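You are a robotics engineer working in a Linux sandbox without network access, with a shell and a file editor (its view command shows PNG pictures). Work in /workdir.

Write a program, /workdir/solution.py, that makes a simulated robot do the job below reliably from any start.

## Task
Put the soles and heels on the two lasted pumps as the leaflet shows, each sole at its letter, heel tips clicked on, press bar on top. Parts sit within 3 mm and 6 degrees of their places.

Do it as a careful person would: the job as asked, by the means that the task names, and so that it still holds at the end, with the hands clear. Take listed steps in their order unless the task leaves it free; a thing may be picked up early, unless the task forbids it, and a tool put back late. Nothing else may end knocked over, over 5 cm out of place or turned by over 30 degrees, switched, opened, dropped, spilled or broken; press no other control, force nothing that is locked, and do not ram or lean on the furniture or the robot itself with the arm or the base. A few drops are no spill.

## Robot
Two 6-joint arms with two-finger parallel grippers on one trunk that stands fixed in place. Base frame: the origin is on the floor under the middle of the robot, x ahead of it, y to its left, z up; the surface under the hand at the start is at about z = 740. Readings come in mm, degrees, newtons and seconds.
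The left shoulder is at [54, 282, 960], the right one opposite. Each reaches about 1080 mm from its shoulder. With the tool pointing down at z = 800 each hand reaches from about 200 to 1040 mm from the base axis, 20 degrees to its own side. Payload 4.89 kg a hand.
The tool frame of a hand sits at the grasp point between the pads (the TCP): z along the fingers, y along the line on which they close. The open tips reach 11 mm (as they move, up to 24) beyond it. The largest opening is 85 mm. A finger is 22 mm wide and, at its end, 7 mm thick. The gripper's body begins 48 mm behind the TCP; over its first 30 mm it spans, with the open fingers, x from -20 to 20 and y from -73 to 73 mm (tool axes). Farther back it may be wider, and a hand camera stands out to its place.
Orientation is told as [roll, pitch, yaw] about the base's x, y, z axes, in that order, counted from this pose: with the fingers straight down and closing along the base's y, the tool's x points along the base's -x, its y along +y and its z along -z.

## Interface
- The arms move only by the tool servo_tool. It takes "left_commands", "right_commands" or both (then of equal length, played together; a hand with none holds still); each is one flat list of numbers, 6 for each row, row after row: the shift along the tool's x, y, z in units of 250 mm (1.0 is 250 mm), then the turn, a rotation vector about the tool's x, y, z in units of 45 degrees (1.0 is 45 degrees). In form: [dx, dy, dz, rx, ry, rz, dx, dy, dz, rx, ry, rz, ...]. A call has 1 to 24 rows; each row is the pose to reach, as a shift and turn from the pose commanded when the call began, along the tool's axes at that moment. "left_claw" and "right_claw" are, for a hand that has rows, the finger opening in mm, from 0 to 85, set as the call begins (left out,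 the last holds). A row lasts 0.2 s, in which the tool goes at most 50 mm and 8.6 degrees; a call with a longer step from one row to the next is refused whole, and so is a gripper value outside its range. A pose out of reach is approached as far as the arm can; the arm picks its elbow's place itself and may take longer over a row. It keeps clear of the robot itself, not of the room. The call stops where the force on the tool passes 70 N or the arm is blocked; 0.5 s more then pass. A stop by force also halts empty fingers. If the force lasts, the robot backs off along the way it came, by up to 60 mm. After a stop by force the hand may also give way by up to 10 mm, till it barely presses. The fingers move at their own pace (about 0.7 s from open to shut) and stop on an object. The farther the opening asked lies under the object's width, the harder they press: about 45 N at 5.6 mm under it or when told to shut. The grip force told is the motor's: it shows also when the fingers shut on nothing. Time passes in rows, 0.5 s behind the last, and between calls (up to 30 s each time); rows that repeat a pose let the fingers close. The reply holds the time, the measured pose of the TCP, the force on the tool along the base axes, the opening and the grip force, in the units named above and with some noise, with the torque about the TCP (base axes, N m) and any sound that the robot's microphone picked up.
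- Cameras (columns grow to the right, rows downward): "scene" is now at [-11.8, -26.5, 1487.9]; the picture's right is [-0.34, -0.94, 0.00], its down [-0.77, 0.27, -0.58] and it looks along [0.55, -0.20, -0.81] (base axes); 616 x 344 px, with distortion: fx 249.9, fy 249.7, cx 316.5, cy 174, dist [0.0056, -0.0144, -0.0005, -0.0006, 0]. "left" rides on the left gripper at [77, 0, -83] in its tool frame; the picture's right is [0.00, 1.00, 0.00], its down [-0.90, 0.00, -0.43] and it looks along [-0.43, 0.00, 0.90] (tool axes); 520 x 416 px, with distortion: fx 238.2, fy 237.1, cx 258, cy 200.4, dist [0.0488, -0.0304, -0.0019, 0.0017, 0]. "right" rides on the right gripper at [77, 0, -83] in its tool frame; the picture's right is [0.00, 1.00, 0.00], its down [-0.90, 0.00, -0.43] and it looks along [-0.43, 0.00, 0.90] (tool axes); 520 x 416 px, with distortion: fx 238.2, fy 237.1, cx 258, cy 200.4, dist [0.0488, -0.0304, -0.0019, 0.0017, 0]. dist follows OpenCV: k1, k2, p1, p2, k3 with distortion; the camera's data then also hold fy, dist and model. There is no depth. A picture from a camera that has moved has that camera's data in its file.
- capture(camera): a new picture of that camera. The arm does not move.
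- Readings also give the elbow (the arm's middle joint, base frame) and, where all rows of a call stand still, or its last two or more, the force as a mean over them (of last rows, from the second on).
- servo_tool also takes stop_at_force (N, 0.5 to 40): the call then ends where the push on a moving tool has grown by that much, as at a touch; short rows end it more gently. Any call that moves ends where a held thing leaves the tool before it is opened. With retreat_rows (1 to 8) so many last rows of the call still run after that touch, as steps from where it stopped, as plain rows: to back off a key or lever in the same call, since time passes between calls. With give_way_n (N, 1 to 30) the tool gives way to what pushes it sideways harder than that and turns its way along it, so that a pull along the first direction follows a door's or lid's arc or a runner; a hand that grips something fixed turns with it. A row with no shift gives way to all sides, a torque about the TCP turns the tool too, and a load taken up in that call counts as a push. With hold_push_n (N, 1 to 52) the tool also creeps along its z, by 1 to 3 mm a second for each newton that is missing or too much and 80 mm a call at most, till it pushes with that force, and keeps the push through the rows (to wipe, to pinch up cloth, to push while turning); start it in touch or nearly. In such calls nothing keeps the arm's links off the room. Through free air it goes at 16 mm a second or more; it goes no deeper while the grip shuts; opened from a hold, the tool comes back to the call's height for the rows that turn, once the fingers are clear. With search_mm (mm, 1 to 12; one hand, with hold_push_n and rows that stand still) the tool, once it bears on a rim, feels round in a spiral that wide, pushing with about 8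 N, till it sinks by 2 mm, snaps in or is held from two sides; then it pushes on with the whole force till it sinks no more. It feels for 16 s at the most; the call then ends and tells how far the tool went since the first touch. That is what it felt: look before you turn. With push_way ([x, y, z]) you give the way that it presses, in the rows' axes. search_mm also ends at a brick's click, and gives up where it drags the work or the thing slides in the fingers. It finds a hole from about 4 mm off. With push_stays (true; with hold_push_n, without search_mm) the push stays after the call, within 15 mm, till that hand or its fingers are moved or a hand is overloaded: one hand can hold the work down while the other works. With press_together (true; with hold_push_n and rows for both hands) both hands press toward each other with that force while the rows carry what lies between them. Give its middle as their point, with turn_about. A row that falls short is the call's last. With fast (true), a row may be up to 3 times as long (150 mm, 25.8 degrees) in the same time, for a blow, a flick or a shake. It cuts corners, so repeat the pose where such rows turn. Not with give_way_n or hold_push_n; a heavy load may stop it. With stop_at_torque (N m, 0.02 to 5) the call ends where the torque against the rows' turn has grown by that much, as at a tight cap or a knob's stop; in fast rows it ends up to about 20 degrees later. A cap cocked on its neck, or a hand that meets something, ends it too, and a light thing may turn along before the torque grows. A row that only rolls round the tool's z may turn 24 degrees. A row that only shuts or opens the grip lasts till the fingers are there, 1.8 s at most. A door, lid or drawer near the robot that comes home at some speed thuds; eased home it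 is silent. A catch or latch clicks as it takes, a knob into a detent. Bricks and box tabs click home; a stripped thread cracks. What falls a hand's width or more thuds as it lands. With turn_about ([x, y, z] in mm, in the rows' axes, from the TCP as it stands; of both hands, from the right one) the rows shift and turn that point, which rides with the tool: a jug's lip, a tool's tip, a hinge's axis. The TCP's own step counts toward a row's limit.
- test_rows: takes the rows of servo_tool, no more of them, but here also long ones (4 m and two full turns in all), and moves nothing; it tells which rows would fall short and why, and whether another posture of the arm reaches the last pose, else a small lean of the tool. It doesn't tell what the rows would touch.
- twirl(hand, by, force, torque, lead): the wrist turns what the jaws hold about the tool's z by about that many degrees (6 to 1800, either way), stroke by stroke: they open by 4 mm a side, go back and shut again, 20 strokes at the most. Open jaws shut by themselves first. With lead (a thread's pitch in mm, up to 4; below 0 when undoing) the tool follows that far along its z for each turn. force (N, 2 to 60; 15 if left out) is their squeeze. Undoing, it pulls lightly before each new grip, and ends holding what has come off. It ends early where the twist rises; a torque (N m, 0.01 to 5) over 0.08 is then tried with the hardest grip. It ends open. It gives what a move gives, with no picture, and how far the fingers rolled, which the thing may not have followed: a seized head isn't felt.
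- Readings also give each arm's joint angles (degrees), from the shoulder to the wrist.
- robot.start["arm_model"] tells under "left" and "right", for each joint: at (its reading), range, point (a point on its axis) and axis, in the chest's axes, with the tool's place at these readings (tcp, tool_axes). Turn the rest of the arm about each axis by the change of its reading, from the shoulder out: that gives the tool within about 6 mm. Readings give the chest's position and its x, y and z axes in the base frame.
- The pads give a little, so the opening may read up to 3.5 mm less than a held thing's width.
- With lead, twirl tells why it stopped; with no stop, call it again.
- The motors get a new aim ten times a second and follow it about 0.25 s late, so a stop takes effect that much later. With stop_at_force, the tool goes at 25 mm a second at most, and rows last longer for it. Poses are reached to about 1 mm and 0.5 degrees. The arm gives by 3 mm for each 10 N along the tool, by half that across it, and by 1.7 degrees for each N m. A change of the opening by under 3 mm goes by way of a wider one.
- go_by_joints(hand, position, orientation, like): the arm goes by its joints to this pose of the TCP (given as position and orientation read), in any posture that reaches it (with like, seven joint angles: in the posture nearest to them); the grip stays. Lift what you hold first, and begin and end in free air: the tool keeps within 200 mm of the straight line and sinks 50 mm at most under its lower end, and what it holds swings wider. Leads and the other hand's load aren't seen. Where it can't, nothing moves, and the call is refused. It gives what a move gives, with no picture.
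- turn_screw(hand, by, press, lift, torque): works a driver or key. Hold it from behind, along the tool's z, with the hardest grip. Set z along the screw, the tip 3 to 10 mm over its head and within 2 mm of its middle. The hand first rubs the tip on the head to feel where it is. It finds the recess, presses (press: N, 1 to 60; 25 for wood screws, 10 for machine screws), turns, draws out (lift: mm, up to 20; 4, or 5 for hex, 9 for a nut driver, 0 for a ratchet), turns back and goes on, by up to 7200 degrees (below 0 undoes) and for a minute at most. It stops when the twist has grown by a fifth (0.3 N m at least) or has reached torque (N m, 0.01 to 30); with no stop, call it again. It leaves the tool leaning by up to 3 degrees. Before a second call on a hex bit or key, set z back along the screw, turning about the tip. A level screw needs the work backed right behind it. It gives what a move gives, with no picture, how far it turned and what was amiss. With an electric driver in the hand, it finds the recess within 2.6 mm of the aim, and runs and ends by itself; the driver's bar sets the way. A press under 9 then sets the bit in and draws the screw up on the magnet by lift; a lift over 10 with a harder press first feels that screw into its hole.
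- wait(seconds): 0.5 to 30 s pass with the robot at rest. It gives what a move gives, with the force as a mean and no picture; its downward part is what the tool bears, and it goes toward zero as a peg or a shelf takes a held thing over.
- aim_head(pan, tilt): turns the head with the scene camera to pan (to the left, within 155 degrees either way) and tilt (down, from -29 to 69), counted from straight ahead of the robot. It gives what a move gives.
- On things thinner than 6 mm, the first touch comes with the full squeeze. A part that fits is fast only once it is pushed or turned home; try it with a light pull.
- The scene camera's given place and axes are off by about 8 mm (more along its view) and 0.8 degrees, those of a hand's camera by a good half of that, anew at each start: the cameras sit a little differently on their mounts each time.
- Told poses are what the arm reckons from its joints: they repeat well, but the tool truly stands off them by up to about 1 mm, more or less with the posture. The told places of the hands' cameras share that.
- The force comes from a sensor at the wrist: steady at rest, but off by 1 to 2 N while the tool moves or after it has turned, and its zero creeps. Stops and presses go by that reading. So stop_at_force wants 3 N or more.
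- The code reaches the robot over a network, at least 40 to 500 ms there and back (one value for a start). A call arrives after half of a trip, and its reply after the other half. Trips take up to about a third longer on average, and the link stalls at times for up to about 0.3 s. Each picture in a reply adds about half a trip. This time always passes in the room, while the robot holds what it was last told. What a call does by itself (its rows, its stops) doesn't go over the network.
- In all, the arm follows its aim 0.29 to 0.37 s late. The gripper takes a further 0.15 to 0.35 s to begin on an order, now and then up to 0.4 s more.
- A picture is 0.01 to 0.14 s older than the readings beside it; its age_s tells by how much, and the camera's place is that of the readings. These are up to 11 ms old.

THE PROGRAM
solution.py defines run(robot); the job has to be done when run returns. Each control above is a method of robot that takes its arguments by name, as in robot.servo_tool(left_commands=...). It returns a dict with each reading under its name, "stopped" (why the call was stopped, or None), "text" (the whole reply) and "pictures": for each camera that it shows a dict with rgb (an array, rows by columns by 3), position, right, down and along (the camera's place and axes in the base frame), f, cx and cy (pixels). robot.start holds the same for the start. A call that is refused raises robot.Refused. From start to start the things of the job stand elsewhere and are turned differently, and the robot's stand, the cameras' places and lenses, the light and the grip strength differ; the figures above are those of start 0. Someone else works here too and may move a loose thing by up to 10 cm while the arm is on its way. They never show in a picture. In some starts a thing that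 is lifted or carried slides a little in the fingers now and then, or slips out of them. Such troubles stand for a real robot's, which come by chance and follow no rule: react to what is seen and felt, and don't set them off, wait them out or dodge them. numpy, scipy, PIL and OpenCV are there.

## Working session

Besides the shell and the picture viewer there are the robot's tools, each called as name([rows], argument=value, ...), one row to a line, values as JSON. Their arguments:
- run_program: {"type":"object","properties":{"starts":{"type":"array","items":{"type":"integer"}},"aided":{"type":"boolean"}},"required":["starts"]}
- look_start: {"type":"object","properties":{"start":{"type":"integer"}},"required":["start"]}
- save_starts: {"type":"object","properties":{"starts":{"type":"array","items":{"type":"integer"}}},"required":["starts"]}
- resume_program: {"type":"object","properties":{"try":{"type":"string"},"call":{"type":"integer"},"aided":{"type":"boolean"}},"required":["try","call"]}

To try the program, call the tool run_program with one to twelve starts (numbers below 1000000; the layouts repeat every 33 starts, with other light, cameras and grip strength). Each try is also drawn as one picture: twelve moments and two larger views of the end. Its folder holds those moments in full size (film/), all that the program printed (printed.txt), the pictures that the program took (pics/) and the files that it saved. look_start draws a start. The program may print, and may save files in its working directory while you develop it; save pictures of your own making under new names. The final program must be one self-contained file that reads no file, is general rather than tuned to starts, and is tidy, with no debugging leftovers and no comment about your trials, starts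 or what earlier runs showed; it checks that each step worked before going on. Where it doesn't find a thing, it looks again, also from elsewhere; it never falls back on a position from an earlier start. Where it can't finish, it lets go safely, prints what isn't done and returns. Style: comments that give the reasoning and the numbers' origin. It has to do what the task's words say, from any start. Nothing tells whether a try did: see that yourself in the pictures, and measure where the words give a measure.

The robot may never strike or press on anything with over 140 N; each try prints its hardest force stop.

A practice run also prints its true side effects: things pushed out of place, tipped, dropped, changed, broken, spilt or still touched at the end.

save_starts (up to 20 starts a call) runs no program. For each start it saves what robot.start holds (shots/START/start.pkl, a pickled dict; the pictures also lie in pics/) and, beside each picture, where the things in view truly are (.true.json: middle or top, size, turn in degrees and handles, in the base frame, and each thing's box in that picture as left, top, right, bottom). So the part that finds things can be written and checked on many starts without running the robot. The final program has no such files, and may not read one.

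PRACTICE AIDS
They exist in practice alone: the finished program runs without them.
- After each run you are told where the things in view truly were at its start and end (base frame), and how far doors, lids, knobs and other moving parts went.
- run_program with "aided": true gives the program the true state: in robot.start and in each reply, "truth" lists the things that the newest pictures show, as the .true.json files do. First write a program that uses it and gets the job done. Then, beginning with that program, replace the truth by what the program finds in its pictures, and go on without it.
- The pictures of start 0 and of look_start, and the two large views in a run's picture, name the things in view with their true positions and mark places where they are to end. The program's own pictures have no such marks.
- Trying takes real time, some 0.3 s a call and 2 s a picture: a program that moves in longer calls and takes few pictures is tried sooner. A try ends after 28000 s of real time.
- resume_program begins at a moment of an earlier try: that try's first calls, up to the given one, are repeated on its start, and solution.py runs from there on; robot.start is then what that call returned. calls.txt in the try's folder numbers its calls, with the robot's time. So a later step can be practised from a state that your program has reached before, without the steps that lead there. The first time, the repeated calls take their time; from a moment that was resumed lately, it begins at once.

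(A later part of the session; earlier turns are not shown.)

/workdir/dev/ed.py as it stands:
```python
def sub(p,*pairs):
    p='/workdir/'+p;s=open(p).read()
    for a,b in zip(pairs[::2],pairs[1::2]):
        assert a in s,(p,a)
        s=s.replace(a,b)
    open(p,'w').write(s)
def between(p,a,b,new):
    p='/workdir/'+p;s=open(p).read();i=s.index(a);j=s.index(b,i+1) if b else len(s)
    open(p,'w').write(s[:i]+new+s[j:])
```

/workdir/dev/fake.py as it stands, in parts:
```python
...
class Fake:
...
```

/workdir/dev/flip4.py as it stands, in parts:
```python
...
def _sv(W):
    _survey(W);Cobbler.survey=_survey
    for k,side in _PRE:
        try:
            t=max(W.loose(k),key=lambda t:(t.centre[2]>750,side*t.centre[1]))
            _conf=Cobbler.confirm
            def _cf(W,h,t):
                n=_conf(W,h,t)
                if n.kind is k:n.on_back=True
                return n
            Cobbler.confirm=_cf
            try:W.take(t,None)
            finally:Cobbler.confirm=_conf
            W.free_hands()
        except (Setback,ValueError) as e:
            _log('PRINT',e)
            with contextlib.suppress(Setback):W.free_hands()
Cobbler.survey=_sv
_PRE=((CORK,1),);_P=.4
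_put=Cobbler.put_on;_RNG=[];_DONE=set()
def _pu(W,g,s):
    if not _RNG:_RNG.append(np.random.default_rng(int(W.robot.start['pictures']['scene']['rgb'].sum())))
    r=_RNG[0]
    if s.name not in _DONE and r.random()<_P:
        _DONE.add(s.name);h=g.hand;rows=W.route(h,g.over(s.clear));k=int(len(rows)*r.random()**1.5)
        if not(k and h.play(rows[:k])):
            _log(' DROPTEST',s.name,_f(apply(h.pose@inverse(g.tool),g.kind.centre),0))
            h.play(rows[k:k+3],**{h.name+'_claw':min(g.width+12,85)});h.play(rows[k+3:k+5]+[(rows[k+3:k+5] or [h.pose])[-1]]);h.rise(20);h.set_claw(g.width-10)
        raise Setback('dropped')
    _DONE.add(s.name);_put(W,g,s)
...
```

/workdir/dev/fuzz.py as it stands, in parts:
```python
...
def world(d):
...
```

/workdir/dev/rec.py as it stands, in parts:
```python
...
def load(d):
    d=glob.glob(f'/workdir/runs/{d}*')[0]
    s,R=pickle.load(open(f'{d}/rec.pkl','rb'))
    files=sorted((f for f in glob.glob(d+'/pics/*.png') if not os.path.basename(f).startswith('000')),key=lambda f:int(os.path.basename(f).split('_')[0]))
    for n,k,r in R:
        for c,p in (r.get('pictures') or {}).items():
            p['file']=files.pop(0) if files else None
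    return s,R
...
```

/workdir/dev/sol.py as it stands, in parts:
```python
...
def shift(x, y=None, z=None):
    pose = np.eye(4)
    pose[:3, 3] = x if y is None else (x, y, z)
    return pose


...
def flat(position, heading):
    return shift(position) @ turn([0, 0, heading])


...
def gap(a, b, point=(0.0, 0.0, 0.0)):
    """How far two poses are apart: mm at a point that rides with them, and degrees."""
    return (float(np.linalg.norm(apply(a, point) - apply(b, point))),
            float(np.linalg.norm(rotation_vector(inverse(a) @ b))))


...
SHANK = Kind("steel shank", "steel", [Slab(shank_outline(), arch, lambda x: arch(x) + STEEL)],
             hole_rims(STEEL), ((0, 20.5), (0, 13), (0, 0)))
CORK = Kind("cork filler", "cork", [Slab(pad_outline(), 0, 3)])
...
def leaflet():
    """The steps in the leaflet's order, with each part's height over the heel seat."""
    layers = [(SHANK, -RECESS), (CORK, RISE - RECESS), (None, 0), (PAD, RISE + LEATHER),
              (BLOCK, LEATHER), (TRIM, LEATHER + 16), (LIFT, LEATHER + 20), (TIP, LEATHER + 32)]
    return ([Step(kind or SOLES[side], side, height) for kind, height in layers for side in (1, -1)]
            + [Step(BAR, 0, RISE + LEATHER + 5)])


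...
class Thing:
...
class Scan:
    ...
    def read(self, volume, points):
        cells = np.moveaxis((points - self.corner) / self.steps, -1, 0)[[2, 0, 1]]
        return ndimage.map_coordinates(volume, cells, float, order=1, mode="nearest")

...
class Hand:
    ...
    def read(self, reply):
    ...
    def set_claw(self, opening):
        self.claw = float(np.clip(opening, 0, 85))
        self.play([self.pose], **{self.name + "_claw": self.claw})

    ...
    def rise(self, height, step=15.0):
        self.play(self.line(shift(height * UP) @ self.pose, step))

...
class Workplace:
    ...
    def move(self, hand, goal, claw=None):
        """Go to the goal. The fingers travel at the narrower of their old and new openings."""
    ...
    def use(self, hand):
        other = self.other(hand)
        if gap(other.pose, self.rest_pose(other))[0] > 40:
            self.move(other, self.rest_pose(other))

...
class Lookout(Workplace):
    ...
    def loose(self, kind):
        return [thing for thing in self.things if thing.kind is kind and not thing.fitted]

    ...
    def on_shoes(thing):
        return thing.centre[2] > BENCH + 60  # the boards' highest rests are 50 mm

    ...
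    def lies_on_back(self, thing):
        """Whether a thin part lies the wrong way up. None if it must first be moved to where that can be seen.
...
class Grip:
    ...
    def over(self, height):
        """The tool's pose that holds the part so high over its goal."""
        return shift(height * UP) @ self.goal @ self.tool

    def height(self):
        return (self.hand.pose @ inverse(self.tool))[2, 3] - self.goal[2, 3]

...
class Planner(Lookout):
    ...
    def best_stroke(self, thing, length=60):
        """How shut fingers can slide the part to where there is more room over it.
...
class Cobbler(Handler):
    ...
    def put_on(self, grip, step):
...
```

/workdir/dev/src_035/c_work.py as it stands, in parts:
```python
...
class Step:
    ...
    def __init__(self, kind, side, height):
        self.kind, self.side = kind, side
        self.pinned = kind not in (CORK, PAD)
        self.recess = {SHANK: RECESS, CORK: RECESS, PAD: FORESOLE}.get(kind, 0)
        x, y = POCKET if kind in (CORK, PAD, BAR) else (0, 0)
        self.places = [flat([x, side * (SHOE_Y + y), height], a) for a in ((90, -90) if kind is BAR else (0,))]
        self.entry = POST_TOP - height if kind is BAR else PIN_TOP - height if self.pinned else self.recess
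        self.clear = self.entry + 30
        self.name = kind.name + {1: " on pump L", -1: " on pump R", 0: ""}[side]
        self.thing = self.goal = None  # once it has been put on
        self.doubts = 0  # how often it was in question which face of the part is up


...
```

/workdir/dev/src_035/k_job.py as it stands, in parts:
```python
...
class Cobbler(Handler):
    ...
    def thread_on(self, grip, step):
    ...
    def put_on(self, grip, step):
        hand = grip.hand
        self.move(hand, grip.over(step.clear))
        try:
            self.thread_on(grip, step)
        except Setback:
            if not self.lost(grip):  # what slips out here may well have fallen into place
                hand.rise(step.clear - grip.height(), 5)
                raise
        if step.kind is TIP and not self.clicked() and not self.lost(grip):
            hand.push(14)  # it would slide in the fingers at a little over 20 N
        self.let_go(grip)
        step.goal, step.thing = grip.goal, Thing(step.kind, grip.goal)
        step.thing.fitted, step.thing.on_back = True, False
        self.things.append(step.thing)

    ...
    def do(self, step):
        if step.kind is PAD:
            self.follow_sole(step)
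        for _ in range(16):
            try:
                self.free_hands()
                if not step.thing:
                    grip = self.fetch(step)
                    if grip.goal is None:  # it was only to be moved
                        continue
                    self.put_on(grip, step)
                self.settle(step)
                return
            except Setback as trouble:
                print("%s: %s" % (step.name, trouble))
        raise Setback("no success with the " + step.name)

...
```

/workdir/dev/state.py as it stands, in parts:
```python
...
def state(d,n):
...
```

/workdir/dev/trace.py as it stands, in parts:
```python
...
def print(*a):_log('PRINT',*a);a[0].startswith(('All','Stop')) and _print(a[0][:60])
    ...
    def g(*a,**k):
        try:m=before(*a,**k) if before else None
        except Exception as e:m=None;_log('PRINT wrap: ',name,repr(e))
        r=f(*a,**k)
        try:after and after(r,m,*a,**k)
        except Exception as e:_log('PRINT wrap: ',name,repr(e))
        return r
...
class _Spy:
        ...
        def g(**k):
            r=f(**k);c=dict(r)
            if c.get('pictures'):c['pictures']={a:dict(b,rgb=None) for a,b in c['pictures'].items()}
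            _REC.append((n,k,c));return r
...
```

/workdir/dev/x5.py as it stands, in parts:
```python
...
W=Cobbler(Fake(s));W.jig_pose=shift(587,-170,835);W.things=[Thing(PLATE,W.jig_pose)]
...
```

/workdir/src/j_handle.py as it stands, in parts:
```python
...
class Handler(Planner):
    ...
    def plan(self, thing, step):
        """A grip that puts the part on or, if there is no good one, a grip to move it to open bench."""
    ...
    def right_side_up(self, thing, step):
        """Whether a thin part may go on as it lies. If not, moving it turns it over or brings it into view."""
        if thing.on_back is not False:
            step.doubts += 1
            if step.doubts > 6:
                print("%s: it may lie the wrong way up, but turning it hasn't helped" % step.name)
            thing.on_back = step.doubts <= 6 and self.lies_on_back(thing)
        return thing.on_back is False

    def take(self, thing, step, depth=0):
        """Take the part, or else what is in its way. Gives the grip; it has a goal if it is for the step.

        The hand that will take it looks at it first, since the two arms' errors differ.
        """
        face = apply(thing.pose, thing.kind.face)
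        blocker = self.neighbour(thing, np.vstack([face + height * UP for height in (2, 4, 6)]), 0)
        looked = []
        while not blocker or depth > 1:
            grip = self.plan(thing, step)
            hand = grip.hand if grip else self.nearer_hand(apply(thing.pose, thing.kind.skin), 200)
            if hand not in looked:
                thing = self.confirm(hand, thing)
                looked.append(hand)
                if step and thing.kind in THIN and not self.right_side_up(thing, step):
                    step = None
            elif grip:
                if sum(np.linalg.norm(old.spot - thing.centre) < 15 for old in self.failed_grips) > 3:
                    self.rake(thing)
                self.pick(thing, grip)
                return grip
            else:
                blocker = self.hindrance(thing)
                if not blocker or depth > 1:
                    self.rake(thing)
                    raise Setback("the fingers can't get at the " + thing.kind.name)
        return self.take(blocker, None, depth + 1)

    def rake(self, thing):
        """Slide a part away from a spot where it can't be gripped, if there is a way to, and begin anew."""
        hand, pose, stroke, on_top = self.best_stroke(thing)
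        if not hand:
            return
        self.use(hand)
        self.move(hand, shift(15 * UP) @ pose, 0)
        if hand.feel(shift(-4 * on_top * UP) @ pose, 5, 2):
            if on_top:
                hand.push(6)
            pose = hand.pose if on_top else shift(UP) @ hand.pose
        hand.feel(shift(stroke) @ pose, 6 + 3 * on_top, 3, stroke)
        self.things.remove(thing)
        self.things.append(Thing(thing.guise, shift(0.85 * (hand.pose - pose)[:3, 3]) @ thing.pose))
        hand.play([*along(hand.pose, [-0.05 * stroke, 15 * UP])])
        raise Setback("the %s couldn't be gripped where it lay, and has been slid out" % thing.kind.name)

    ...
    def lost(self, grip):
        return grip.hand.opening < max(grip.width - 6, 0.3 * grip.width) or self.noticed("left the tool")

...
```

```bash
cd /workdir && python - <<'EOF'
import sys;sys.path.insert(0,'dev')
from ed import *
sub('src/k_job.py','''        self.move(hand, grip.over(step.clear))
        try:
            self.thread_on(grip, step)
        except Setback:
            if not self.lost(grip):  # what slips out here may well have fallen into place
                hand.rise(step.clear - grip.height(), 5)
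                raise
''','''        try:
            self.move(hand, grip.over(step.clear))
            self.thread_on(grip, step)
        except Setback:
            if gap(hand.pose, grip.over(grip.height()))[0] > 25:
                raise
            if not self.lost(grip):  # what slips out over its place may well have fallen into it
                hand.rise(max(step.clear - grip.height(), 0), 5)
                raise
''','''                    if grip.goal is None:  # it was only to be moved
''','''                    if grip.goal is None:
                        step.moves += 1
''')
sub('src/c_work.py','''        self.doubts = 0  # how often it was in question which face of the part is up
''','''        self.moves = 0  # how often a part has first had to be moved or turned over
''')
between('src/j_handle.py','''        if thing.on_back is not False:
''','''        return thing.on_back is False''','''        if thing.on_back is not False and step.moves > 5:
            print("%s: it may lie the wrong way up, but turning it hasn't helped" % step.name)
            thing.on_back = False
        elif thing.on_back is not False:
            thing.on_back = self.lies_on_back(thing)
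''')
sub('src/j_handle.py','for old in self.failed_grips) > 3:','for old in self.failed_grips) > 2:',
'''        if not hand:
            return
        self.use(hand)''','''        if not hand or self.on_shoes(thing):  # from there it would fall
            return
        self.use(hand)''')
EOF
grep -n doubts src/*.py; awk 'length>120' src/*.py; sed -n '/def right_side_up/,/def take/p' src/j_handle.py; cat dev/x5.py | head -30; grep -v 'play\|sight' runs/032_start333/log.txt | cut -c1-170 | grep -m1 -A14 -B8 RAKE
```

```text
    def right_side_up(self, thing, step):
        """Whether a thin part may go on as it lies. If not, moving it turns it over or brings it into view."""
        if thing.on_back is not False and step.moves > 5:
            print("%s: it may lie the wrong way up, but turning it hasn't helped" % step.name)
            thing.on_back = False
        elif thing.on_back is not False:
            thing.on_back = self.lies_on_back(thing)
        return thing.on_back is False

    def take(self, thing, step, depth=0):
import sys;sys.path.insert(0,'dev')
from fake import *
import rec
s,R=rec.load('019_start99')
W=Cobbler(Fake(s));W.jig_pose=shift(587,-170,835);W.things=[Thing(PLATE,W.jig_pose)]
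for st in leaflet():
    st.hand=W.hands[0];st.goal=W.jig_pose@st.places[0];st.thing=Thing(st.kind,st.goal);st.thing.fitted=True;W.things.append(st.thing)
    if st.recess:print(st.name,W.gauge(st))
    if st.recess or st.kind in SOLES.values():W.square_up(st)
    if not st.recess:print(st.name,W.press(st,12))
W.withdraw()
133 PRINT steel shank on pump R: dropped
148 around steel shank 0.92(674 -313 750)h-10 t167 | right outsole 0.77(650 -421 775)h0 t0
152  close r steel shank 0.88(674 -314 751)h-10 t166 true(0.2 -0.1 0.1)y-180 t167
156  close r right outsole 0.91(650 -422 774)h0 t0 true(-0.1 -0.3 0.0)y1 t0
156  pick r c0.5 tip(50.4 -0.3 3.0) z(0.32 -0.00 -0.95) x(-0.9 0.0 -0.3) w45/61 drop None out(0 0 8)
163  LAY_DOWN
163  spot (357.2 7.2 752.2)(6.5 11.3 -59.8) tilt 13
173  close r steel shank 0.91(674 -314 750)h-10 t167 true(0.2 -0.5 0.8)y-180 t167
173  RAKE
179 PRINT steel shank on pump R: the steel shank couldn't be gripped where it lay, and has been pushed out
186  close r None 
198 around steel shank 0.77(695 -76 752)h177 t25
198 PRINT steel shank on pump R: the steel shank is not where it was seen
205  close r None 
218 around left outsole 0.72(648 -19 774)h2 t0 | steel shank 0.57(855 -102 888)h-104 t54
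218 PRINT steel shank on pump R: the steel shank is not where it was seen
224  close r None 
231 around 
231 PRINT steel shank on pump R: the steel shank is not where it was seen
260 survey jig plate 1.00(662 -220 743)h-0 t0 | parts board 0.49(647 54 742)h2 t0 | parts board 0.80(652 -495 742)h1 t0 | cork filler 0.96(357 231 741)h-171 t1 | heel lif
266  close r steel shank 0.59(680 -304 750)h-7 t166 true(0.3 -0.8 0.8)y-180 t167
266  RAKE
266 PRINT steel shank on pump R: the fingers can't get at the steel shank
```

```bash
cd /workdir && python - <<'EOF'
import pickle,sys
sys.path.insert(0,'dev')
from ed import *
sub('src/j_handle.py','# from there it would fall','# from the shoes it would fall')
sums=[int(pickle.load(open(f'runs/032_start{n}/rec.pkl','rb'))[0]['pictures']['scene']['rgb'].sum()) for n in(333,337,339)]
s=open('dev/flip4.py').read()
s=s.replace("    for k,side in _PRE:","    for k,side in _PRE*_old(W):").replace("_PRE=((CORK,1),);_P=.4","_PRE=((CORK,1),)\ndef _old(W):return int(W.robot.start['pictures']['scene']['rgb'].sum()) in %r"%sums)
s=s.replace("r.random()<_P:","r.random()<(.4 if _old(W) else .3):").replace("k=int(len(rows)*r.random()**1.5)","k=int(len(rows)*r.random()**1.5) if _old(W) else max(len(rows)-int(r.integers(1,6)),0)")
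open('dev/flip5.py','w').write(s)
EOF
./build.sh dev/trace.py dev/flip5.py; export OMP_NUM_THREADS=1; timeout 200 python dev/x5.py | tail -3; cat > dev/z5.py <<'EOF'
import sys;sys.path.insert(0,'dev')
from fuzz import *
world('runs/022_start155')
t=Thing(CORK,W.jig_pose@flat([68,90,-85],76));W.things.append(t)
W.robot=Fake(W.robot.start)
for h in W.hands:h.robot=W.robot;h.offset*=0;h.read(W.robot.start)
try:W.rake(t)
except Setback as e:print(e,W.things[-1].centre-W.jig_pose[:3,3])
t=min(W.loose(SHANK),key=lambda t:t.centre[1]);h,p,st,top=W.best_stroke(t);print(t.centre-W.jig_pose[:3,3],h.name,p,st,top)
s=leaflet()[2];t=W.loose(CORK)[0];g=W.plan(t,s);g.hand.grip=g;g.taken=g.tool;W.things.remove(t);g.hand.set_claw(20)
try:W.put_on(g,s);print(s.thing.centre)
except Setback as e:print(e)
EOF
timeout 200 python dev/z5.py; python -c "import solution"
```

```text
heel tip on pump L -2.0
heel tip on pump R -2.0
press bar -2.0Traceback (most recent call last):
  File "/workdir/dev/z5.py", line 5, in <module>
    W.robot=Fake(W.robot.start)
            ^^^^
NameError: name 'Fake' is not defined. Did you mean: 'False'?
```

```bash
cd /workdir && export OMP_NUM_THREADS=1; sed -i 's/^from fuzz import \*/from fuzz import *\nfrom fake import Fake/' dev/z5.py; timeout 200 python dev/z5.py
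```

```text
the cork filler couldn't be gripped where it lay, and has been slid out [ 54.8 139.3 -83.5]
[ 161.7 -141.   -84. ] right [[   0.5   -0.9    0.   684.1]
 [  -0.9   -0.5   -0.1 -321.4]
 [   0.1    0.    -1.   784.2]
 [   0.     0.     0.     1. ]] [-60.   0.   0.] True
[ 750.5 -107.7  869.5]
```

```bash
cd /workdir && export OMP_NUM_THREADS=1; cat > dev/z6.py <<'EOF'
import sys;sys.path.insert(0,'dev')
from why import *
for run,call in(('022_start155',95),('021_start122',97)):
  for seed in range(3):
    W=state(run,call);W.random=np.random.default_rng(seed);t=min(W.loose(SHANK),key=lambda t:t.centre[1]);s=leaflet()[1]
    for k in range(5):
        g=W.plan(t,s)
        print(run,seed,(t.centre-W.jig_pose[:3,3]),g and (round(g.cost,1),g.goal is not None),flush=True)
        if g and k:break
        h,p,st,top=W.best_stroke(t);print('   ',st,top)
        if not h:break
        W.things.remove(t);t=Thing(t.guise,shift(.9*st)@t.pose);W.things.append(t)
EOF
timeout 500 python dev/z6.py
```

```text
022_start155 0 [ 162.1 -141.   -81.7] (np.float64(17.3), False)
    [-60.   0.   0.] True
022_start155 0 [ 108.1 -141.   -81.7] (np.float64(9.3), True)
022_start155 1 [ 162.1 -141.   -81.7] (np.float64(11.5), False)
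    [-60.   0.   0.] True
022_start155 1 [ 108.1 -141.   -81.7] (np.float64(9.3), True)
022_start155 2 [ 162.1 -141.   -81.7] (np.float64(11.7), False)
    [-60.   0.   0.] True
022_start155 2 [ 108.1 -141.   -81.7] (np.float64(9.3), True)
021_start122 0 [ 162.1 -141.3  -82.4] (np.float64(12.2), False)
    [-60.   0.   0.] True
021_start122 0 [ 108.1 -141.3  -82.4] (np.float64(9.0), True)
021_start122 1 [ 162.1 -141.3  -82.4] (np.float64(17.3), False)
    [-60.   0.   0.] True
021_start122 1 [ 108.1 -141.3  -82.4] (np.float64(9.0), True)
021_start122 2 [ 162.1 -141.3  -82.4] (np.float64(14.0), False)
    [-60.   0.   0.] True
021_start122 2 [ 108.1 -141.3  -82.4] (np.float64(9.0), True)
```

run_program(starts=[333,337,339,324,325,326,327,328,330,331], aided=true)

```text
start 333: the program ran to its end; ended at 1378 s after 465 calls; force stops 0; side effects: none; picture: runs/036_start333/film.png
truly, at the start (base frame, mm): steel shank middle [434.0, -73.0, 752.0], turned 80.0 degrees; cork filler middle [697.0, 59.0, 755.0], turned -88.0 degrees; left outsole middle [648.0, -19.0, 774.0], turned -88.0 degrees; grip pad middle [775.0, 61.0, 756.0], turned -88.0 degrees; heel block middle [353.0, 154.0, 748.0], turned -148.0 degrees; heel trim middle [602.0, 135.0, 756.0], turned -88.0 degrees; heel lift middle [766.0, 227.0, 746.0], turned -134.0 degrees; steel shank middle [670.0, -556.0, 761.0], turned 92.0 degrees; cork filler middle [702.0, -498.0, 755.0], turned -89.0 degrees; right outsole middle [650.0, -422.0, 774.0], turned -89.0 degrees; grip pad middle [780.0, -497.0, 756.0], turned -89.0 degrees; heel block middle [481.0, -587.0, 752.0], turned -15.0 degrees; heel trim middle [611.0, -577.0, 756.0], turned -89.0 degrees; heel lift middle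 [692.0, -662.0, 746.0], turned -22.0 degrees; press bar middle [403.0, -326.0, 758.0], turned -75.0 degrees; heel tip middle [770.0, 139.0, 758.0], turned -88.0 degrees
truly, at the end (base frame, mm): left outsole middle [682.0, -157.0, 856.0], turned -90.0 degrees; grip pad middle [775.0, 61.0, 756.0], turned -88.0 degrees; heel block middle [353.0, 154.0, 748.0], turned -148.0 degrees; heel trim middle [602.0, 135.0, 756.0], turned -88.0 degrees; heel lift middle [766.0, 227.0, 746.0], turned -134.0 degrees; steel shank middle [637.0, -275.0, 850.0], turned -90.0 degrees; cork filler middle [751.0, -282.0, 869.0], turned -90.0 degrees; right outsole middle [686.0, -398.0, 753.0], turned -81.0 degrees; grip pad middle [783.0, -537.0, 756.0], turned -93.0 degrees; heel block middle [474.0, -603.0, 752.0], turned -27.0 degrees; heel trim middle [609.0, -605.0, 756.0], turned -93.0 degrees; heel lift middle [693.0, -675.0, 746.0], turned -3.0 degrees; press bar middle [403.0, -326.0, 758.0], turned -75.0 degrees; heel tip middle [770.0, 139.0, 758.0], turned -88.0 degrees; heel tip middle [776.0, -615.0, 758.0], turned -93.0 degrees; black polish tin middle [513.0, 385.0, 751.0], turned -90.0 degrees
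Stopped: no success with the right outsole on pump R. Not do

start 337: the program ran to its end; ended at 2778 s after 1265 calls; force stops 0; side effects: none; picture: runs/036_start337/film.png
truly, at the start (base frame, mm): steel shank middle [430.0, -35.0, 752.0], turned -141.0 degrees; cork filler middle [693.0, 19.0, 755.0], turned -90.0 degrees; left outsole middle [591.0, 17.0, 755.0], turned 26.0 degrees; grip pad middle [771.0, 19.0, 756.0], turned -90.0 degrees; heel block middle [458.0, 79.0, 752.0], turned 162.0 degrees; heel trim middle [601.0, 97.0, 756.0], turned -90.0 degrees; heel lift middle [898.0, -18.0, 746.0], turned -57.0 degrees; steel shank middle [404.0, -379.0, 752.0], turned 38.0 degrees; cork filler middle [688.0, -556.0, 755.0], turned -92.0 degrees; right outsole middle [598.0, -470.0, 774.0], turned -91.0 degrees; grip pad middle [766.0, -559.0, 756.0], turned -92.0 degrees; heel block middle [407.0, -598.0, 748.0], turned 16.0 degrees; heel trim middle [593.0, -631.0, 756.0], turned -92.0 degrees; heel lift middle [908.0, -565.0, 746.0], turned -162.0 degrees; press bar middle [481.0, -270.0, 758.0], turned -90.0 degrees; heel tip middle [769.0, 97.0, 758.0], turned -90.0 degrees
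truly, at the end (base frame, mm): left outsole middle [682.0, -207.0, 855.0], turned -90.0 degrees; grip pad middle [750.0, -208.0, 876.0], turned -91.0 degrees; heel block middle [587.0, -214.0, 846.0], turned -90.0 degrees; heel trim middle [587.0, -213.0, 856.0], turned -90.0 degrees; heel lift middle [587.0, -214.0, 864.0], turned -89.0 degrees; right outsole middle [682.0, -333.0, 855.0], turned -90.0 degrees; grip pad middle [750.0, -333.0, 876.0], turned -91.0 degrees; heel block middle [587.0, -326.0, 846.0], turned -90.0 degrees; heel trim middle [587.0, -326.0, 856.0], turned -89.0 degrees; heel lift middle [586.0, -326.0, 864.0], turned -90.0 degrees; press bar middle [751.0, -270.0, 897.0], turned -90.0 degrees; heel tip middle [587.0, -214.0, 874.0], turned -89.0 degrees; heel tip middle [587.0, -326.0, 874.0], turned -90.0 degrees
All parts are on.

start 339: the program ran to its end; ended at 1193 s after 404 calls; force stops 0; side effects: none; picture: runs/036_start339/film.png
truly, at the start (base frame, mm): steel shank middle [458.0, 166.0, 753.0], turned -160.0 degrees; cork filler middle [692.0, 66.0, 755.0], turned -89.0 degrees; left outsole middle [587.0, 43.0, 763.0], turned -10.0 degrees; grip pad middle [770.0, 67.0, 756.0], turned -89.0 degrees; heel block middle [408.0, -198.0, 748.0], turned 130.0 degrees; heel trim middle [599.0, 142.0, 756.0], turned -89.0 degrees; heel lift middle [816.0, 247.0, 746.0], turned 97.0 degrees; steel shank middle [531.0, -658.0, 752.0], turned -101.0 degrees; cork filler middle [693.0, -509.0, 755.0], turned -90.0 degrees; right outsole middle [583.0, -428.0, 773.0], turned -81.0 degrees; grip pad middle [771.0, -509.0, 756.0], turned -90.0 degrees; heel block middle [409.0, -564.0, 748.0], turned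 -170.0 degrees; heel trim middle [601.0, -587.0, 756.0], turned -90.0 degrees; heel lift middle [521.0, -559.0, 752.0], turned -43.0 degrees; press bar middle [481.0, -220.0, 758.0], turned -90.0 degrees; heel tip middle [767.0, 145.0, 758.0], turned -89.0 degrees
truly, at the end (base frame, mm): steel shank middle [637.0, -163.0, 850.0], turned -90.0 degrees; cork filler middle [751.0, -157.0, 869.0], turned -89.0 degrees; left outsole middle [587.0, 43.0, 763.0], turned -10.0 degrees; grip pad middle [770.0, 67.0, 756.0], turned -89.0 degrees; heel block middle [408.0, -198.0, 748.0], turned 130.0 degrees; heel trim middle [599.0, 142.0, 756.0], turned -89.0 degrees; heel lift middle [816.0, 247.0, 746.0], turned 97.0 degrees; steel shank middle [637.0, -276.0, 850.0], turned -90.0 degrees; cork filler middle [697.0, -207.0, 751.0], turned 137.0 degrees; right outsole middle [583.0, -428.0, 773.0], turned -81.0 degrees; grip pad middle [771.0, -509.0, 756.0], turned -90.0 degrees; heel block middle [409.0, -564.0, 748.0], turned -170.0 degrees; heel trim middle [601.0, -587.0, 756.0], turned -90.0 degrees; heel lift middle [521.0, -559.0, 752.0], turned -43.0 degrees; press bar middle [481.0, -220.0, 758.0], turned -90.0 degrees; heel tip middle [767.0, 145.0, 758.0], turned -89.0 degrees
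Stopped: no success with the cork filler on pump R. Not done

start 324: the program ran to its end; ended at 1235 s after 493 calls; force stops 0; side effects: none; picture: runs/036_start324/film.png
truly, at the start (base frame, mm): steel shank middle [587.0, 94.0, 758.0], turned -83.0 degrees; cork filler middle [698.0, 56.0, 755.0], turned -90.0 degrees; left outsole middle [648.0, -21.0, 774.0], turned -90.0 degrees; grip pad middle [776.0, 56.0, 756.0], turned -90.0 degrees; heel block middle [323.0, 20.0, 748.0], turned 29.0 degrees; heel trim middle [605.0, 133.0, 756.0], turned -90.0 degrees; heel lift middle [609.0, 242.0, 746.0], turned 27.0 degrees; steel shank middle [464.0, -424.0, 752.0], turned -13.0 degrees; cork filler middle [693.0, -509.0, 755.0], turned -90.0 degrees; right outsole middle [642.0, -432.0, 774.0], turned -90.0 degrees; grip pad middle [771.0, -509.0, 756.0], turned -90.0 degrees; heel block middle [751.0, -666.0, 748.0], turned -177.0 degrees; heel trim middle [601.0, -587.0, 756.0], turned -90.0 degrees; heel lift middle [578.0, -506.0, 752.0], turned -86.0 degrees; press bar middle [383.0, -228.0, 758.0], turned -129.0 degrees; heel tip middle [774.0, 134.0, 758.0], turned -90.0 degrees
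truly, at the end (base frame, mm): steel shank middle [637.0, -164.0, 850.0], turned -90.0 degrees; cork filler middle [751.0, -157.0, 869.0], turned -90.0 degrees; left outsole middle [664.0, -52.0, 765.0], turned -98.0 degrees; grip pad middle [778.0, 69.0, 756.0], turned -90.0 degrees; heel block middle [323.0, 20.0, 748.0], turned 29.0 degrees; heel trim middle [608.0, 148.0, 756.0], turned -90.0 degrees; heel lift middle [609.0, 242.0, 746.0], turned 27.0 degrees; steel shank middle [637.0, -276.0, 850.0], turned -91.0 degrees; cork filler middle [751.0, -282.0, 869.0], turned -90.0 degrees; right outsole middle [642.0, -432.0, 774.0], turned -90.0 degrees; grip pad middle [771.0, -509.0, 756.0], turned -90.0 degrees; heel block middle [751.0, -666.0, 748.0], turned -177.0 degrees; heel trim middle [601.0, -587.0, 756.0], turned -90.0 degrees; heel lift middle [578.0, -506.0, 752.0], turned -86.0 degrees; press bar middle [383.0, -228.0, 758.0], turned -129.0 degrees; heel tip middle [776.0, 147.0, 758.0], turned -90.0 degrees
Stopped: no success with the left outsole on pump L. Not don

start 325: the program ran to its end; ended at 3059 s after 1463 calls; force stops 0; side effects: none; picture: runs/036_start325/film.png
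truly, at the start (base frame, mm): steel shank middle [402.0, -92.0, 752.0], turned -170.0 degrees; cork filler middle [693.0, 119.0, 755.0], turned -90.0 degrees; left outsole middle [440.0, 95.0, 758.0], turned 115.0 degrees; grip pad middle [771.0, 119.0, 756.0], turned -90.0 degrees; heel block middle [607.0, 283.0, 748.0], turned -125.0 degrees; heel trim middle [601.0, 197.0, 756.0], turned -90.0 degrees; heel lift middle [426.0, 279.0, 746.0], turned 113.0 degrees; steel shank middle [397.0, -305.0, 752.0], turned -46.0 degrees; cork filler middle [715.0, -452.0, 755.0], turned -82.0 degrees; right outsole middle [653.0, -383.0, 774.0], turned -82.0 degrees; grip pad middle [792.0, -441.0, 756.0], turned -82.0 degrees; heel block middle [413.0, -566.0, 748.0], turned -53.0 degrees; heel trim middle [634.0, -543.0, 756.0], turned -82.0 degrees; heel lift middle [349.0, -469.0, 746.0], turned -63.0 degrees; press bar middle [477.0, -160.0, 758.0], turned -90.0 degrees; heel tip middle [769.0, 197.0, 758.0], turned -90.0 degrees
truly, at the end (base frame, mm): left outsole middle [682.0, -108.0, 855.0], turned -90.0 degrees; grip pad middle [751.0, -109.0, 876.0], turned -90.0 degrees; heel block middle [586.0, -114.0, 846.0], turned -90.0 degrees; heel trim middle [587.0, -114.0, 856.0], turned -90.0 degrees; heel lift middle [587.0, -114.0, 864.0], turned -90.0 degrees; right outsole middle [682.0, -232.0, 855.0], turned -90.0 degrees; grip pad middle [750.0, -230.0, 876.0], turned -90.0 degrees; heel block middle [586.0, -225.0, 846.0], turned -90.0 degrees; heel trim middle [587.0, -226.0, 856.0], turned -90.0 degrees; heel lift middle [587.0, -226.0, 864.0], turned -90.0 degrees; press bar middle [477.0, -160.0, 758.0], turned -90.0 degrees; heel tip middle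 [769.0, 197.0, 758.0], turned -90.0 degrees; heel tip middle [801.0, -519.0, 758.0], turned -82.0 degrees; black polish tin middle [513.0, 435.0, 751.0], turned -90.0 degrees
Stopped: no success with the heel lift on pump R. Not done:

start 326: the program ran to its end; ended at 1049 s after 312 calls; force stops 0; side effects: none; picture: runs/036_start326/film.png
truly, at the start (base frame, mm): steel shank middle [407.0, -58.0, 752.0], turned 146.0 degrees; cork filler middle [735.0, 108.0, 755.0], turned -94.0 degrees; left outsole middle [678.0, 35.0, 774.0], turned -94.0 degrees; grip pad middle [813.0, 102.0, 756.0], turned -94.0 degrees; heel block middle [598.0, 292.0, 748.0], turned -167.0 degrees; heel trim middle [648.0, 192.0, 756.0], turned -94.0 degrees; heel lift middle [422.0, 77.0, 746.0], turned -8.0 degrees; steel shank middle [391.0, -264.0, 752.0], turned 133.0 degrees; cork filler middle [721.0, -444.0, 755.0], turned -90.0 degrees; right outsole middle [575.0, -385.0, 755.0], turned -97.0 degrees; grip pad middle [799.0, -444.0, 756.0], turned -90.0 degrees; heel block middle [727.0, -621.0, 748.0], turned 83.0 degrees; heel trim middle [628.0, -521.0, 756.0], turned -90.0 degrees; heel lift middle [601.0, -606.0, 746.0], turned -90.0 degrees; press bar middle [481.0, -170.0, 758.0], turned -90.0 degrees; heel tip middle [816.0, 180.0, 758.0], turned -94.0 degrees
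truly, at the end (base frame, mm): steel shank middle [637.0, -113.0, 850.0], turned -90.0 degrees; cork filler middle [749.0, -149.0, 751.0], turned 99.0 degrees; left outsole middle [678.0, 35.0, 774.0], turned -94.0 degrees; grip pad middle [813.0, 102.0, 756.0], turned -94.0 degrees; heel block middle [598.0, 292.0, 748.0], turned -167.0 degrees; heel trim middle [648.0, 192.0, 756.0], turned -94.0 degrees; heel lift middle [422.0, 77.0, 746.0], turned -8.0 degrees; steel shank middle [637.0, -225.0, 850.0], turned -90.0 degrees; cork filler middle [721.0, -444.0, 755.0], turned -90.0 degrees; right outsole middle [575.0, -385.0, 755.0], turned -97.0 degrees; grip pad middle [799.0, -444.0, 756.0], turned -90.0 degrees; heel block middle [727.0, -621.0, 748.0], turned 83.0 degrees; heel trim middle [628.0, -521.0, 756.0], turned -90.0 degrees; heel lift middle [601.0, -606.0, 746.0], turned -90.0 degrees; press bar middle [481.0, -170.0, 758.0], turned -90.0 degrees; heel tip middle [816.0, 180.0, 758.0], turned -94.0 degrees
Stopped: no success with the cork filler on pump L. Not done

start 327: the program ran to its end; ended at 2051 s after 1046 calls; force stops 0; side effects: none; picture: runs/036_start327/film.png
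truly, at the start (base frame, mm): steel shank middle [442.0, 92.0, 752.0], turned 33.0 degrees; cork filler middle [693.0, 119.0, 755.0], turned -90.0 degrees; left outsole middle [642.0, 42.0, 774.0], turned -90.0 degrees; grip pad middle [771.0, 119.0, 756.0], turned -90.0 degrees; heel block middle [467.0, 211.0, 752.0], turned -121.0 degrees; heel trim middle [601.0, 197.0, 756.0], turned -90.0 degrees; heel lift middle [869.0, 191.0, 746.0], turned 45.0 degrees; steel shank middle [447.0, -593.0, 752.0], turned 58.0 degrees; cork filler middle [693.0, -459.0, 755.0], turned -90.0 degrees; right outsole middle [616.0, -389.0, 755.0], turned -8.0 degrees; grip pad middle [771.0, -459.0, 756.0], turned -90.0 degrees; heel block middle [415.0, -284.0, 748.0], turned -2.0 degrees; heel trim middle [601.0, -537.0, 756.0], turned -90.0 degrees; heel lift middle [880.0, -498.0, 746.0], turned 61.0 degrees; press bar middle [485.0, -157.0, 758.0], turned -87.0 degrees; heel tip middle [769.0, 197.0, 758.0], turned -90.0 degrees
truly, at the end (base frame, mm): left outsole middle [682.0, -106.0, 855.0], turned -89.0 degrees; grip pad middle [749.0, -106.0, 876.0], turned -88.0 degrees; heel block middle [586.0, -114.0, 846.0], turned -90.0 degrees; heel trim middle [587.0, -114.0, 856.0], turned -89.0 degrees; heel lift middle [587.0, -114.0, 864.0], turned -89.0 degrees; right outsole middle [682.0, -232.0, 855.0], turned -90.0 degrees; grip pad middle [749.0, -232.0, 876.0], turned -91.0 degrees; heel block middle [587.0, -226.0, 846.0], turned -90.0 degrees; heel trim middle [587.0, -225.0, 856.0], turned -90.0 degrees; heel lift middle [587.0, -226.0, 864.0], turned -90.0 degrees; press bar middle [639.0, -165.0, 863.0], turned -90.0 degrees; heel tip middle [587.0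, -114.0, 874.0], turned -89.0 degrees; heel tip middle [587.0, -226.0, 874.0], turned -90.0 degrees; black polish tin middle [513.0, 435.0, 751.0], turned -90.0 degrees
Stopped: no success with the press bar. Not done: press bar.

start 328: the program ran to its end; ended at 1852 s after 954 calls; force stops 0; side effects: none; picture: runs/036_start328/film.png
truly, at the start (base frame, mm): steel shank middle [447.0, 34.0, 753.0], turned -62.0 degrees; cork filler middle [693.0, -31.0, 755.0], turned -90.0 degrees; left outsole middle [642.0, -108.0, 774.0], turned -90.0 degrees; grip pad middle [771.0, -31.0, 756.0], turned -90.0 degrees; heel block middle [765.0, 169.0, 748.0], turned 75.0 degrees; heel trim middle [601.0, 47.0, 756.0], turned -90.0 degrees; heel lift middle [681.0, 84.0, 752.0], turned 98.0 degrees; steel shank middle [674.0, -622.0, 759.0], turned -6.0 degrees; cork filler middle [810.0, -630.0, 755.0], turned -86.0 degrees; right outsole middle [507.0, -296.0, 753.0], turned 4.0 degrees; grip pad middle [888.0, -625.0, 756.0], turned -86.0 degrees; heel block middle [490.0, -681.0, 748.0], turned 62.0 degrees; heel trim middle [723.0, -714.0, 756.0], turned -86.0 degrees; heel lift middle [745.0, -522.0, 752.0], turned -62.0 degrees; press bar middle [383.0, -301.0, 758.0], turned -75.0 degrees; heel tip middle [769.0, 47.0, 758.0], turned -90.0 degrees
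truly, at the end (base frame, mm): left outsole middle [682.0, -257.0, 855.0], turned -90.0 degrees; grip pad middle [750.0, -257.0, 876.0], turned -89.0 degrees; heel block middle [587.0, -264.0, 846.0], turned -91.0 degrees; heel trim middle [587.0, -264.0, 856.0], turned -91.0 degrees; heel lift middle [586.0, -264.0, 864.0], turned -90.0 degrees; right outsole middle [682.0, -382.0, 855.0], turned -90.0 degrees; grip pad middle [750.0, -382.0, 876.0], turned -90.0 degrees; heel block middle [586.0, -375.0, 846.0], turned -90.0 degrees; heel trim middle [587.0, -376.0, 856.0], turned -90.0 degrees; heel lift middle [587.0, -376.0, 864.0], turned -90.0 degrees; press bar middle [751.0, -320.0, 897.0], turned 90.0 degrees; heel tip middle [587.0, -264.0, 874.0], turned -91.0 degrees; heel tip middle [587.0, -376.0, 874.0], turned -90.0 degrees
All parts are on.

start 330: the program ran to its end; ended at 1691 s after 874 calls; force stops 0; side effects: none; picture: runs/036_start330/film.png
truly, at the start (base frame, mm): steel shank middle [412.0, 136.0, 752.0], turned -176.0 degrees; cork filler middle [736.0, 159.0, 755.0], turned -84.0 degrees; left outsole middle [693.0, 77.0, 774.0], turned -84.0 degrees; grip pad middle [814.0, 166.0, 756.0], turned -84.0 degrees; heel block middle [518.0, 256.0, 754.0], turned 43.0 degrees; heel trim middle [636.0, 227.0, 756.0], turned -84.0 degrees; heel lift middle [725.0, 270.0, 752.0], turned 88.0 degrees; steel shank middle [593.0, -567.0, 764.0], turned 85.0 degrees; cork filler middle [645.0, -471.0, 755.0], turned -93.0 degrees; right outsole middle [484.0, -419.0, 754.0], turned -98.0 degrees; grip pad middle [723.0, -475.0, 756.0], turned -93.0 degrees; heel block middle [418.0, -555.0, 752.0], turned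 23.0 degrees; heel trim middle [550.0, -545.0, 756.0], turned -93.0 degrees; heel lift middle [827.0, -503.0, 746.0], turned -75.0 degrees; press bar middle [455.0, -169.0, 758.0], turned -89.0 degrees; heel tip middle [804.0, 244.0, 758.0], turned -84.0 degrees
truly, at the end (base frame, mm): left outsole middle [682.0, -107.0, 855.0], turned -90.0 degrees; grip pad middle [750.0, -107.0, 876.0], turned -90.0 degrees; heel block middle [586.0, -114.0, 846.0], turned -90.0 degrees; heel trim middle [587.0, -114.0, 856.0], turned -90.0 degrees; heel lift middle [587.0, -114.0, 864.0], turned -90.0 degrees; right outsole middle [682.0, -233.0, 855.0], turned -90.0 degrees; grip pad middle [750.0, -233.0, 876.0], turned -89.0 degrees; heel block middle [586.0, -226.0, 846.0], turned -90.0 degrees; heel trim middle [587.0, -226.0, 856.0], turned -90.0 degrees; heel lift middle [586.0, -226.0, 864.0], turned -90.0 degrees; press bar middle [750.0, -170.0, 897.0], turned -90.0 degrees; heel tip middle [587.0, -114.0, 874.0], turned -89.0 degrees; heel tip middle [587.0, -226.0, 874.0], turned -90.0 degrees; black polish tin middle [513.0, 435.0, 751.0], turned -90.0 degrees; parts board middle [596.0, -466.0, 765.0], turned -92.0 degrees
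All parts are on.

start 331: the program ran to its end; ended at 2009 s after 1093 calls; force stops 0; side effects: none; picture: runs/036_start331/film.png
truly, at the start (base frame, mm): steel shank middle [511.0, 149.0, 758.0], turned 178.0 degrees; cork filler middle [688.0, 64.0, 755.0], turned -90.0 degrees; left outsole middle [638.0, -13.0, 774.0], turned -90.0 degrees; grip pad middle [766.0, 65.0, 756.0], turned -90.0 degrees; heel block middle [337.0, 21.0, 748.0], turned -96.0 degrees; heel trim middle [595.0, 141.0, 756.0], turned -90.0 degrees; heel lift middle [560.0, 227.0, 746.0], turned -180.0 degrees; steel shank middle [462.0, -511.0, 752.0], turned 169.0 degrees; cork filler middle [694.0, -545.0, 755.0], turned -92.0 degrees; right outsole middle [661.0, -405.0, 752.0], turned -83.0 degrees; grip pad middle [772.0, -548.0, 756.0], turned -92.0 degrees; heel block middle [525.0, -645.0, 754.0], turned 74.0 degrees; heel trim middle [599.0, -620.0, 756.0], turned -92.0 degrees; heel lift middle [875.0, -593.0, 746.0], turned 164.0 degrees; press bar middle [404.0, -105.0, 758.0], turned 90.0 degrees; heel tip middle [763.0, 143.0, 758.0], turned -90.0 degrees
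truly, at the end (base frame, mm): steel shank middle [637.0, -163.0, 850.0], turned -90.0 degrees; cork filler middle [750.0, -157.0, 869.0], turned -90.0 degrees; left outsole middle [681.0, -157.0, 855.0], turned -90.0 degrees; grip pad middle [734.0, -161.0, 878.0], turned -93.0 degrees; heel block middle [337.0, 21.0, 748.0], turned -96.0 degrees; heel trim middle [595.0, 141.0, 756.0], turned -90.0 degrees; heel lift middle [639.0, 218.0, 746.0], turned -176.0 degrees; steel shank middle [637.0, -276.0, 850.0], turned -90.0 degrees; right outsole middle [682.0, -282.0, 855.0], turned -90.0 degrees; grip pad middle [460.0, -300.0, 742.0], turned 170.0 degrees; heel block middle [525.0, -645.0, 754.0], turned 74.0 degrees; heel trim middle [599.0, -620.0, 756.0], turned -92.0 degrees; heel lift middle [875.0, -593.0, 746.0], turned 164.0 degrees; press bar middle [404.0, -105.0, 758.0], turned 90.0 degrees; heel tip middle [763.0, 143.0, 758.0], turned -90.0 degrees; heel tip middle [767.0, -626.0, 758.0], turned -92.0 degrees
Stopped: no success with the grip pad on pump L. Not done: g
```

```bash
cd /workdir; grep -c DROPTEST runs/036_*/log.txt; for n in 333 324; do echo "== $n"; L=$(grep DROPTEST runs/036_start$n/log.txt | tail -1 | cut -d' ' -f1); awk -v L=$L '$1>=L' runs/036_start$n/log.txt | grep -v 'play\|sight' | cut -c1-175 | head -42; done
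```

```text
runs/036_start324/log.txt:1
runs/036_start325/log.txt:6
runs/036_start326/log.txt:2
runs/036_start327/log.txt:6
runs/036_start328/log.txt:6
runs/036_start330/log.txt:4
runs/036_start331/log.txt:4
runs/036_start333/log.txt:2
runs/036_start337/log.txt:7
runs/036_start339/log.txt:2
== 333
353  DROPTEST right outsole on pump R (650 -421 891)
357 PRINT right outsole on pump R: dropped
372 around right outsole 0.77(667 -355 770)h-16 t36
376  close r right outsole 0.80(667 -355 769)h-16 t36 true(-0.3 0.1 0.6)y8 t36
376  pick r c16.3 tip(80.8 -3.1 -3.7) z(0.33 0.57 -0.75) x(-0.9 0.1 -0.4) w43/49 drop None out(-20 0 18)
381 PRINT right outsole on pump R: the fingers met something over the right outsole
388  close l right outsole 0.82(667 -355 769)h-16 t36 true(-0.1 -0.4 0.6)y8 t36
394  close r right outsole 0.75(667 -355 769)h-16 t36 true(-0.3 -0.0 0.9)y8 t36
394  RAKE
400 PRINT right outsole on pump R: the right outsole couldn't be gripped where it lay, and has been slid out
405  close r right outsole 0.80(682 -410 764)h-7 t47 true(0.1 -0.3 0.9)y11 t47
405  pick r c12.9 tip(73.6 -3.9 0.4) z(0.09 0.55 -0.83) x(-1.0 -0.1 -0.2) w43/59 drop None out(0 0 8)
414 PRINT right outsole on pump R: the fingers did not close on the right outsole as they should
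419  close r right outsole 0.85(686 -398 753)h6 t16 true(0.4 0.0 0.4)y3 t16
419  RAKE
419 PRINT right outsole on pump R: the fingers can't get at the right outsole
423  close r right outsole 0.84(685 -398 752)h6 t16 true(0.5 -0.2 0.6)y3 t16
423  RAKE
423 PRINT right outsole on pump R: the fingers can't get at the right outsole
427  close r right outsole 0.86(686 -398 753)h6 t16 true(0.4 -0.3 0.2)y3 t16
427  RAKE
427 PRINT right outsole on pump R: the fingers can't get at the right outsole
431  close r right outsole 0.86(686 -398 752)h6 t16 true(0.4 -0.1 0.7)y3 t16
431  RAKE
431 PRINT right outsole on pump R: the fingers can't get at the right outsole
435  close r right outsole 0.85(686 -398 753)h6 t15 true(0.1 -0.2 0.1)y3 t16
435  RAKE
435 PRINT right outsole on pump R: the fingers can't get at the right outsole
439  close r right outsole 0.88(686 -398 753)h6 t15 true(0.5 -0.1 0.4)y3 t16
439  RAKE
439 PRINT right outsole on pump R: the fingers can't get at the right outsole
443  close r right outsole 0.87(686 -398 752)h6 t16 true(0.3 -0.3 0.5)y3 t16
443  RAKE
443 PRINT right outsole on pump R: the fingers can't get at the right outsole
447  close r right outsole 0.86(686 -398 753)h6 t15 true(0.5 -0.1 0.4)y3 t16
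447  RAKE
447 PRINT right outsole on pump R: the fingers can't get at the right outsole
451  close r right outsole 0.87(686 -398 752)h6 t16 true(0.4 -0.2 0.6)y3 t16
451  RAKE
451 PRINT right outsole on pump R: the fingers can't get at the right outsole
455  close r right outsole 0.83(686 -398 753)h6 t15 true(0.5 -0.3 -0.1)y3 t16
455  RAKE
== 324
276  DROPTEST left outsole on pump L (649 -22 891)
280 PRINT left outsole on pump L: dropped
295 around left outsole 0.81(660 -70 766)h1 t38
299  close r left outsole 0.82(660 -70 765)h1 t37 true(-0.0 1.0 0.9)y-5 t37
299  pick r c15.9 tip(79.4 4.4 0.4) z(0.69 -0.45 -0.57) x(-0.7 -0.3 -0.6) w43/49 drop None out(14 14 18)
305 PRINT left outsole on pump L: the fingers met something over the left outsole
310  close r left outsole 0.73(660 -70 766)h1 t37 true(-0.2 0.5 -0.0)y-5 t37
310  pick r c15.1 tip(72.4 1.9 -3.6) z(0.41 -0.51 -0.75) x(-0.9 -0.1 -0.4) w43/49 drop None out(14 14 18)
316 PRINT left outsole on pump L: the fingers met something over the left outsole
321  close r left outsole 0.76(660 -70 766)h1 t37 true(-0.4 0.5 -0.2)y-5 t37
321  pick r c14.4 tip(72.8 2.0 -4.6) z(0.41 -0.51 -0.75) x(-0.9 -0.1 -0.4) w43/49 drop None out(14 14 8)
327 PRINT left outsole on pump L: the fingers met something over the left outsole
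332  close r left outsole 0.81(661 -70 766)h1 t37 true(-0.7 0.5 0.2)y-6 t37
332  RAKE
338 PRINT left outsole on pump L: the left outsole couldn't be gripped where it lay, and has been slid out
343  close r left outsole 0.80(661 -68 766)h0 t37 true(0.4 0.4 0.5)y-5 t37
343  RAKE
349 PRINT left outsole on pump L: the left outsole couldn't be gripped where it lay, and has been slid out
354  close r left outsole 0.67(661 -67 765)h-0 t35 true(0.1 0.2 1.1)y-6 t37
354  RAKE
354  pick r c12.9 tip(67.7 1.8 -3.8) z(0.24 -0.53 -0.81) x(1.0 0.0 0.3) w43/49 drop None out(14 14 18)
360 PRINT left outsole on pump L: the fingers met something over the left outsole
365  close r left outsole 0.73(662 -68 766)h-0 t37 true(-0.6 0.6 -0.1)y-6 t37
365  RAKE
372 PRINT left outsole on pump L: the left outsole couldn't be gripped where it lay, and has been slid out
377  close r left outsole 0.69(661 -67 765)h-1 t36 true(-0.3 0.6 1.3)y-5 t37
382  close l left outsole 0.84(662 -67 764)h-0 t37 true(-0.6 0.9 2.4)y-6 t37
382  RAKE
382  pick r c12.1 tip(64.5 2.7 -6.4) z(0.07 -0.52 -0.85) x(-1.0 0.1 -0.1) w43/53 drop None out(14 14 18)
389 PRINT left outsole on pump L: the fingers met something over the left outsole
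394  close r left outsole 0.85(661 -67 766)h-1 t37 true(-0.5 0.5 0.2)y-5 t37
394  RAKE
400 PRINT left outsole on pump L: the left outsole couldn't be gripped where it lay, and has been slid out
405  close r left outsole 0.72(661 -66 765)h-1 t36 true(-0.5 -0.3 1.0)y-6 t36
410  close l left outsole 0.82(661 -66 765)h-1 t36 true(-0.4 0.3 1.2)y-6 t36
410  RAKE
417 PRINT left outsole on pump L: the left outsole couldn't be gripped where it lay, and has been slid out
422  close r left outsole 0.82(661 -65 765)h-2 t36 true(-0.0 0.4 0.8)y-5 t36
427  close l left outsole 0.85(661 -66 764)h-2 t36 true(0.1 0.5 1.6)y-5 t36
427  RAKE
434 PRINT left outsole on pump L: the left outsole couldn't be gripped where it lay, and has been slid out
439  close r left outsole 0.86(661 -65 765)h-2 t36 true(-0.6 0.9 -0.1)y-6 t36
```

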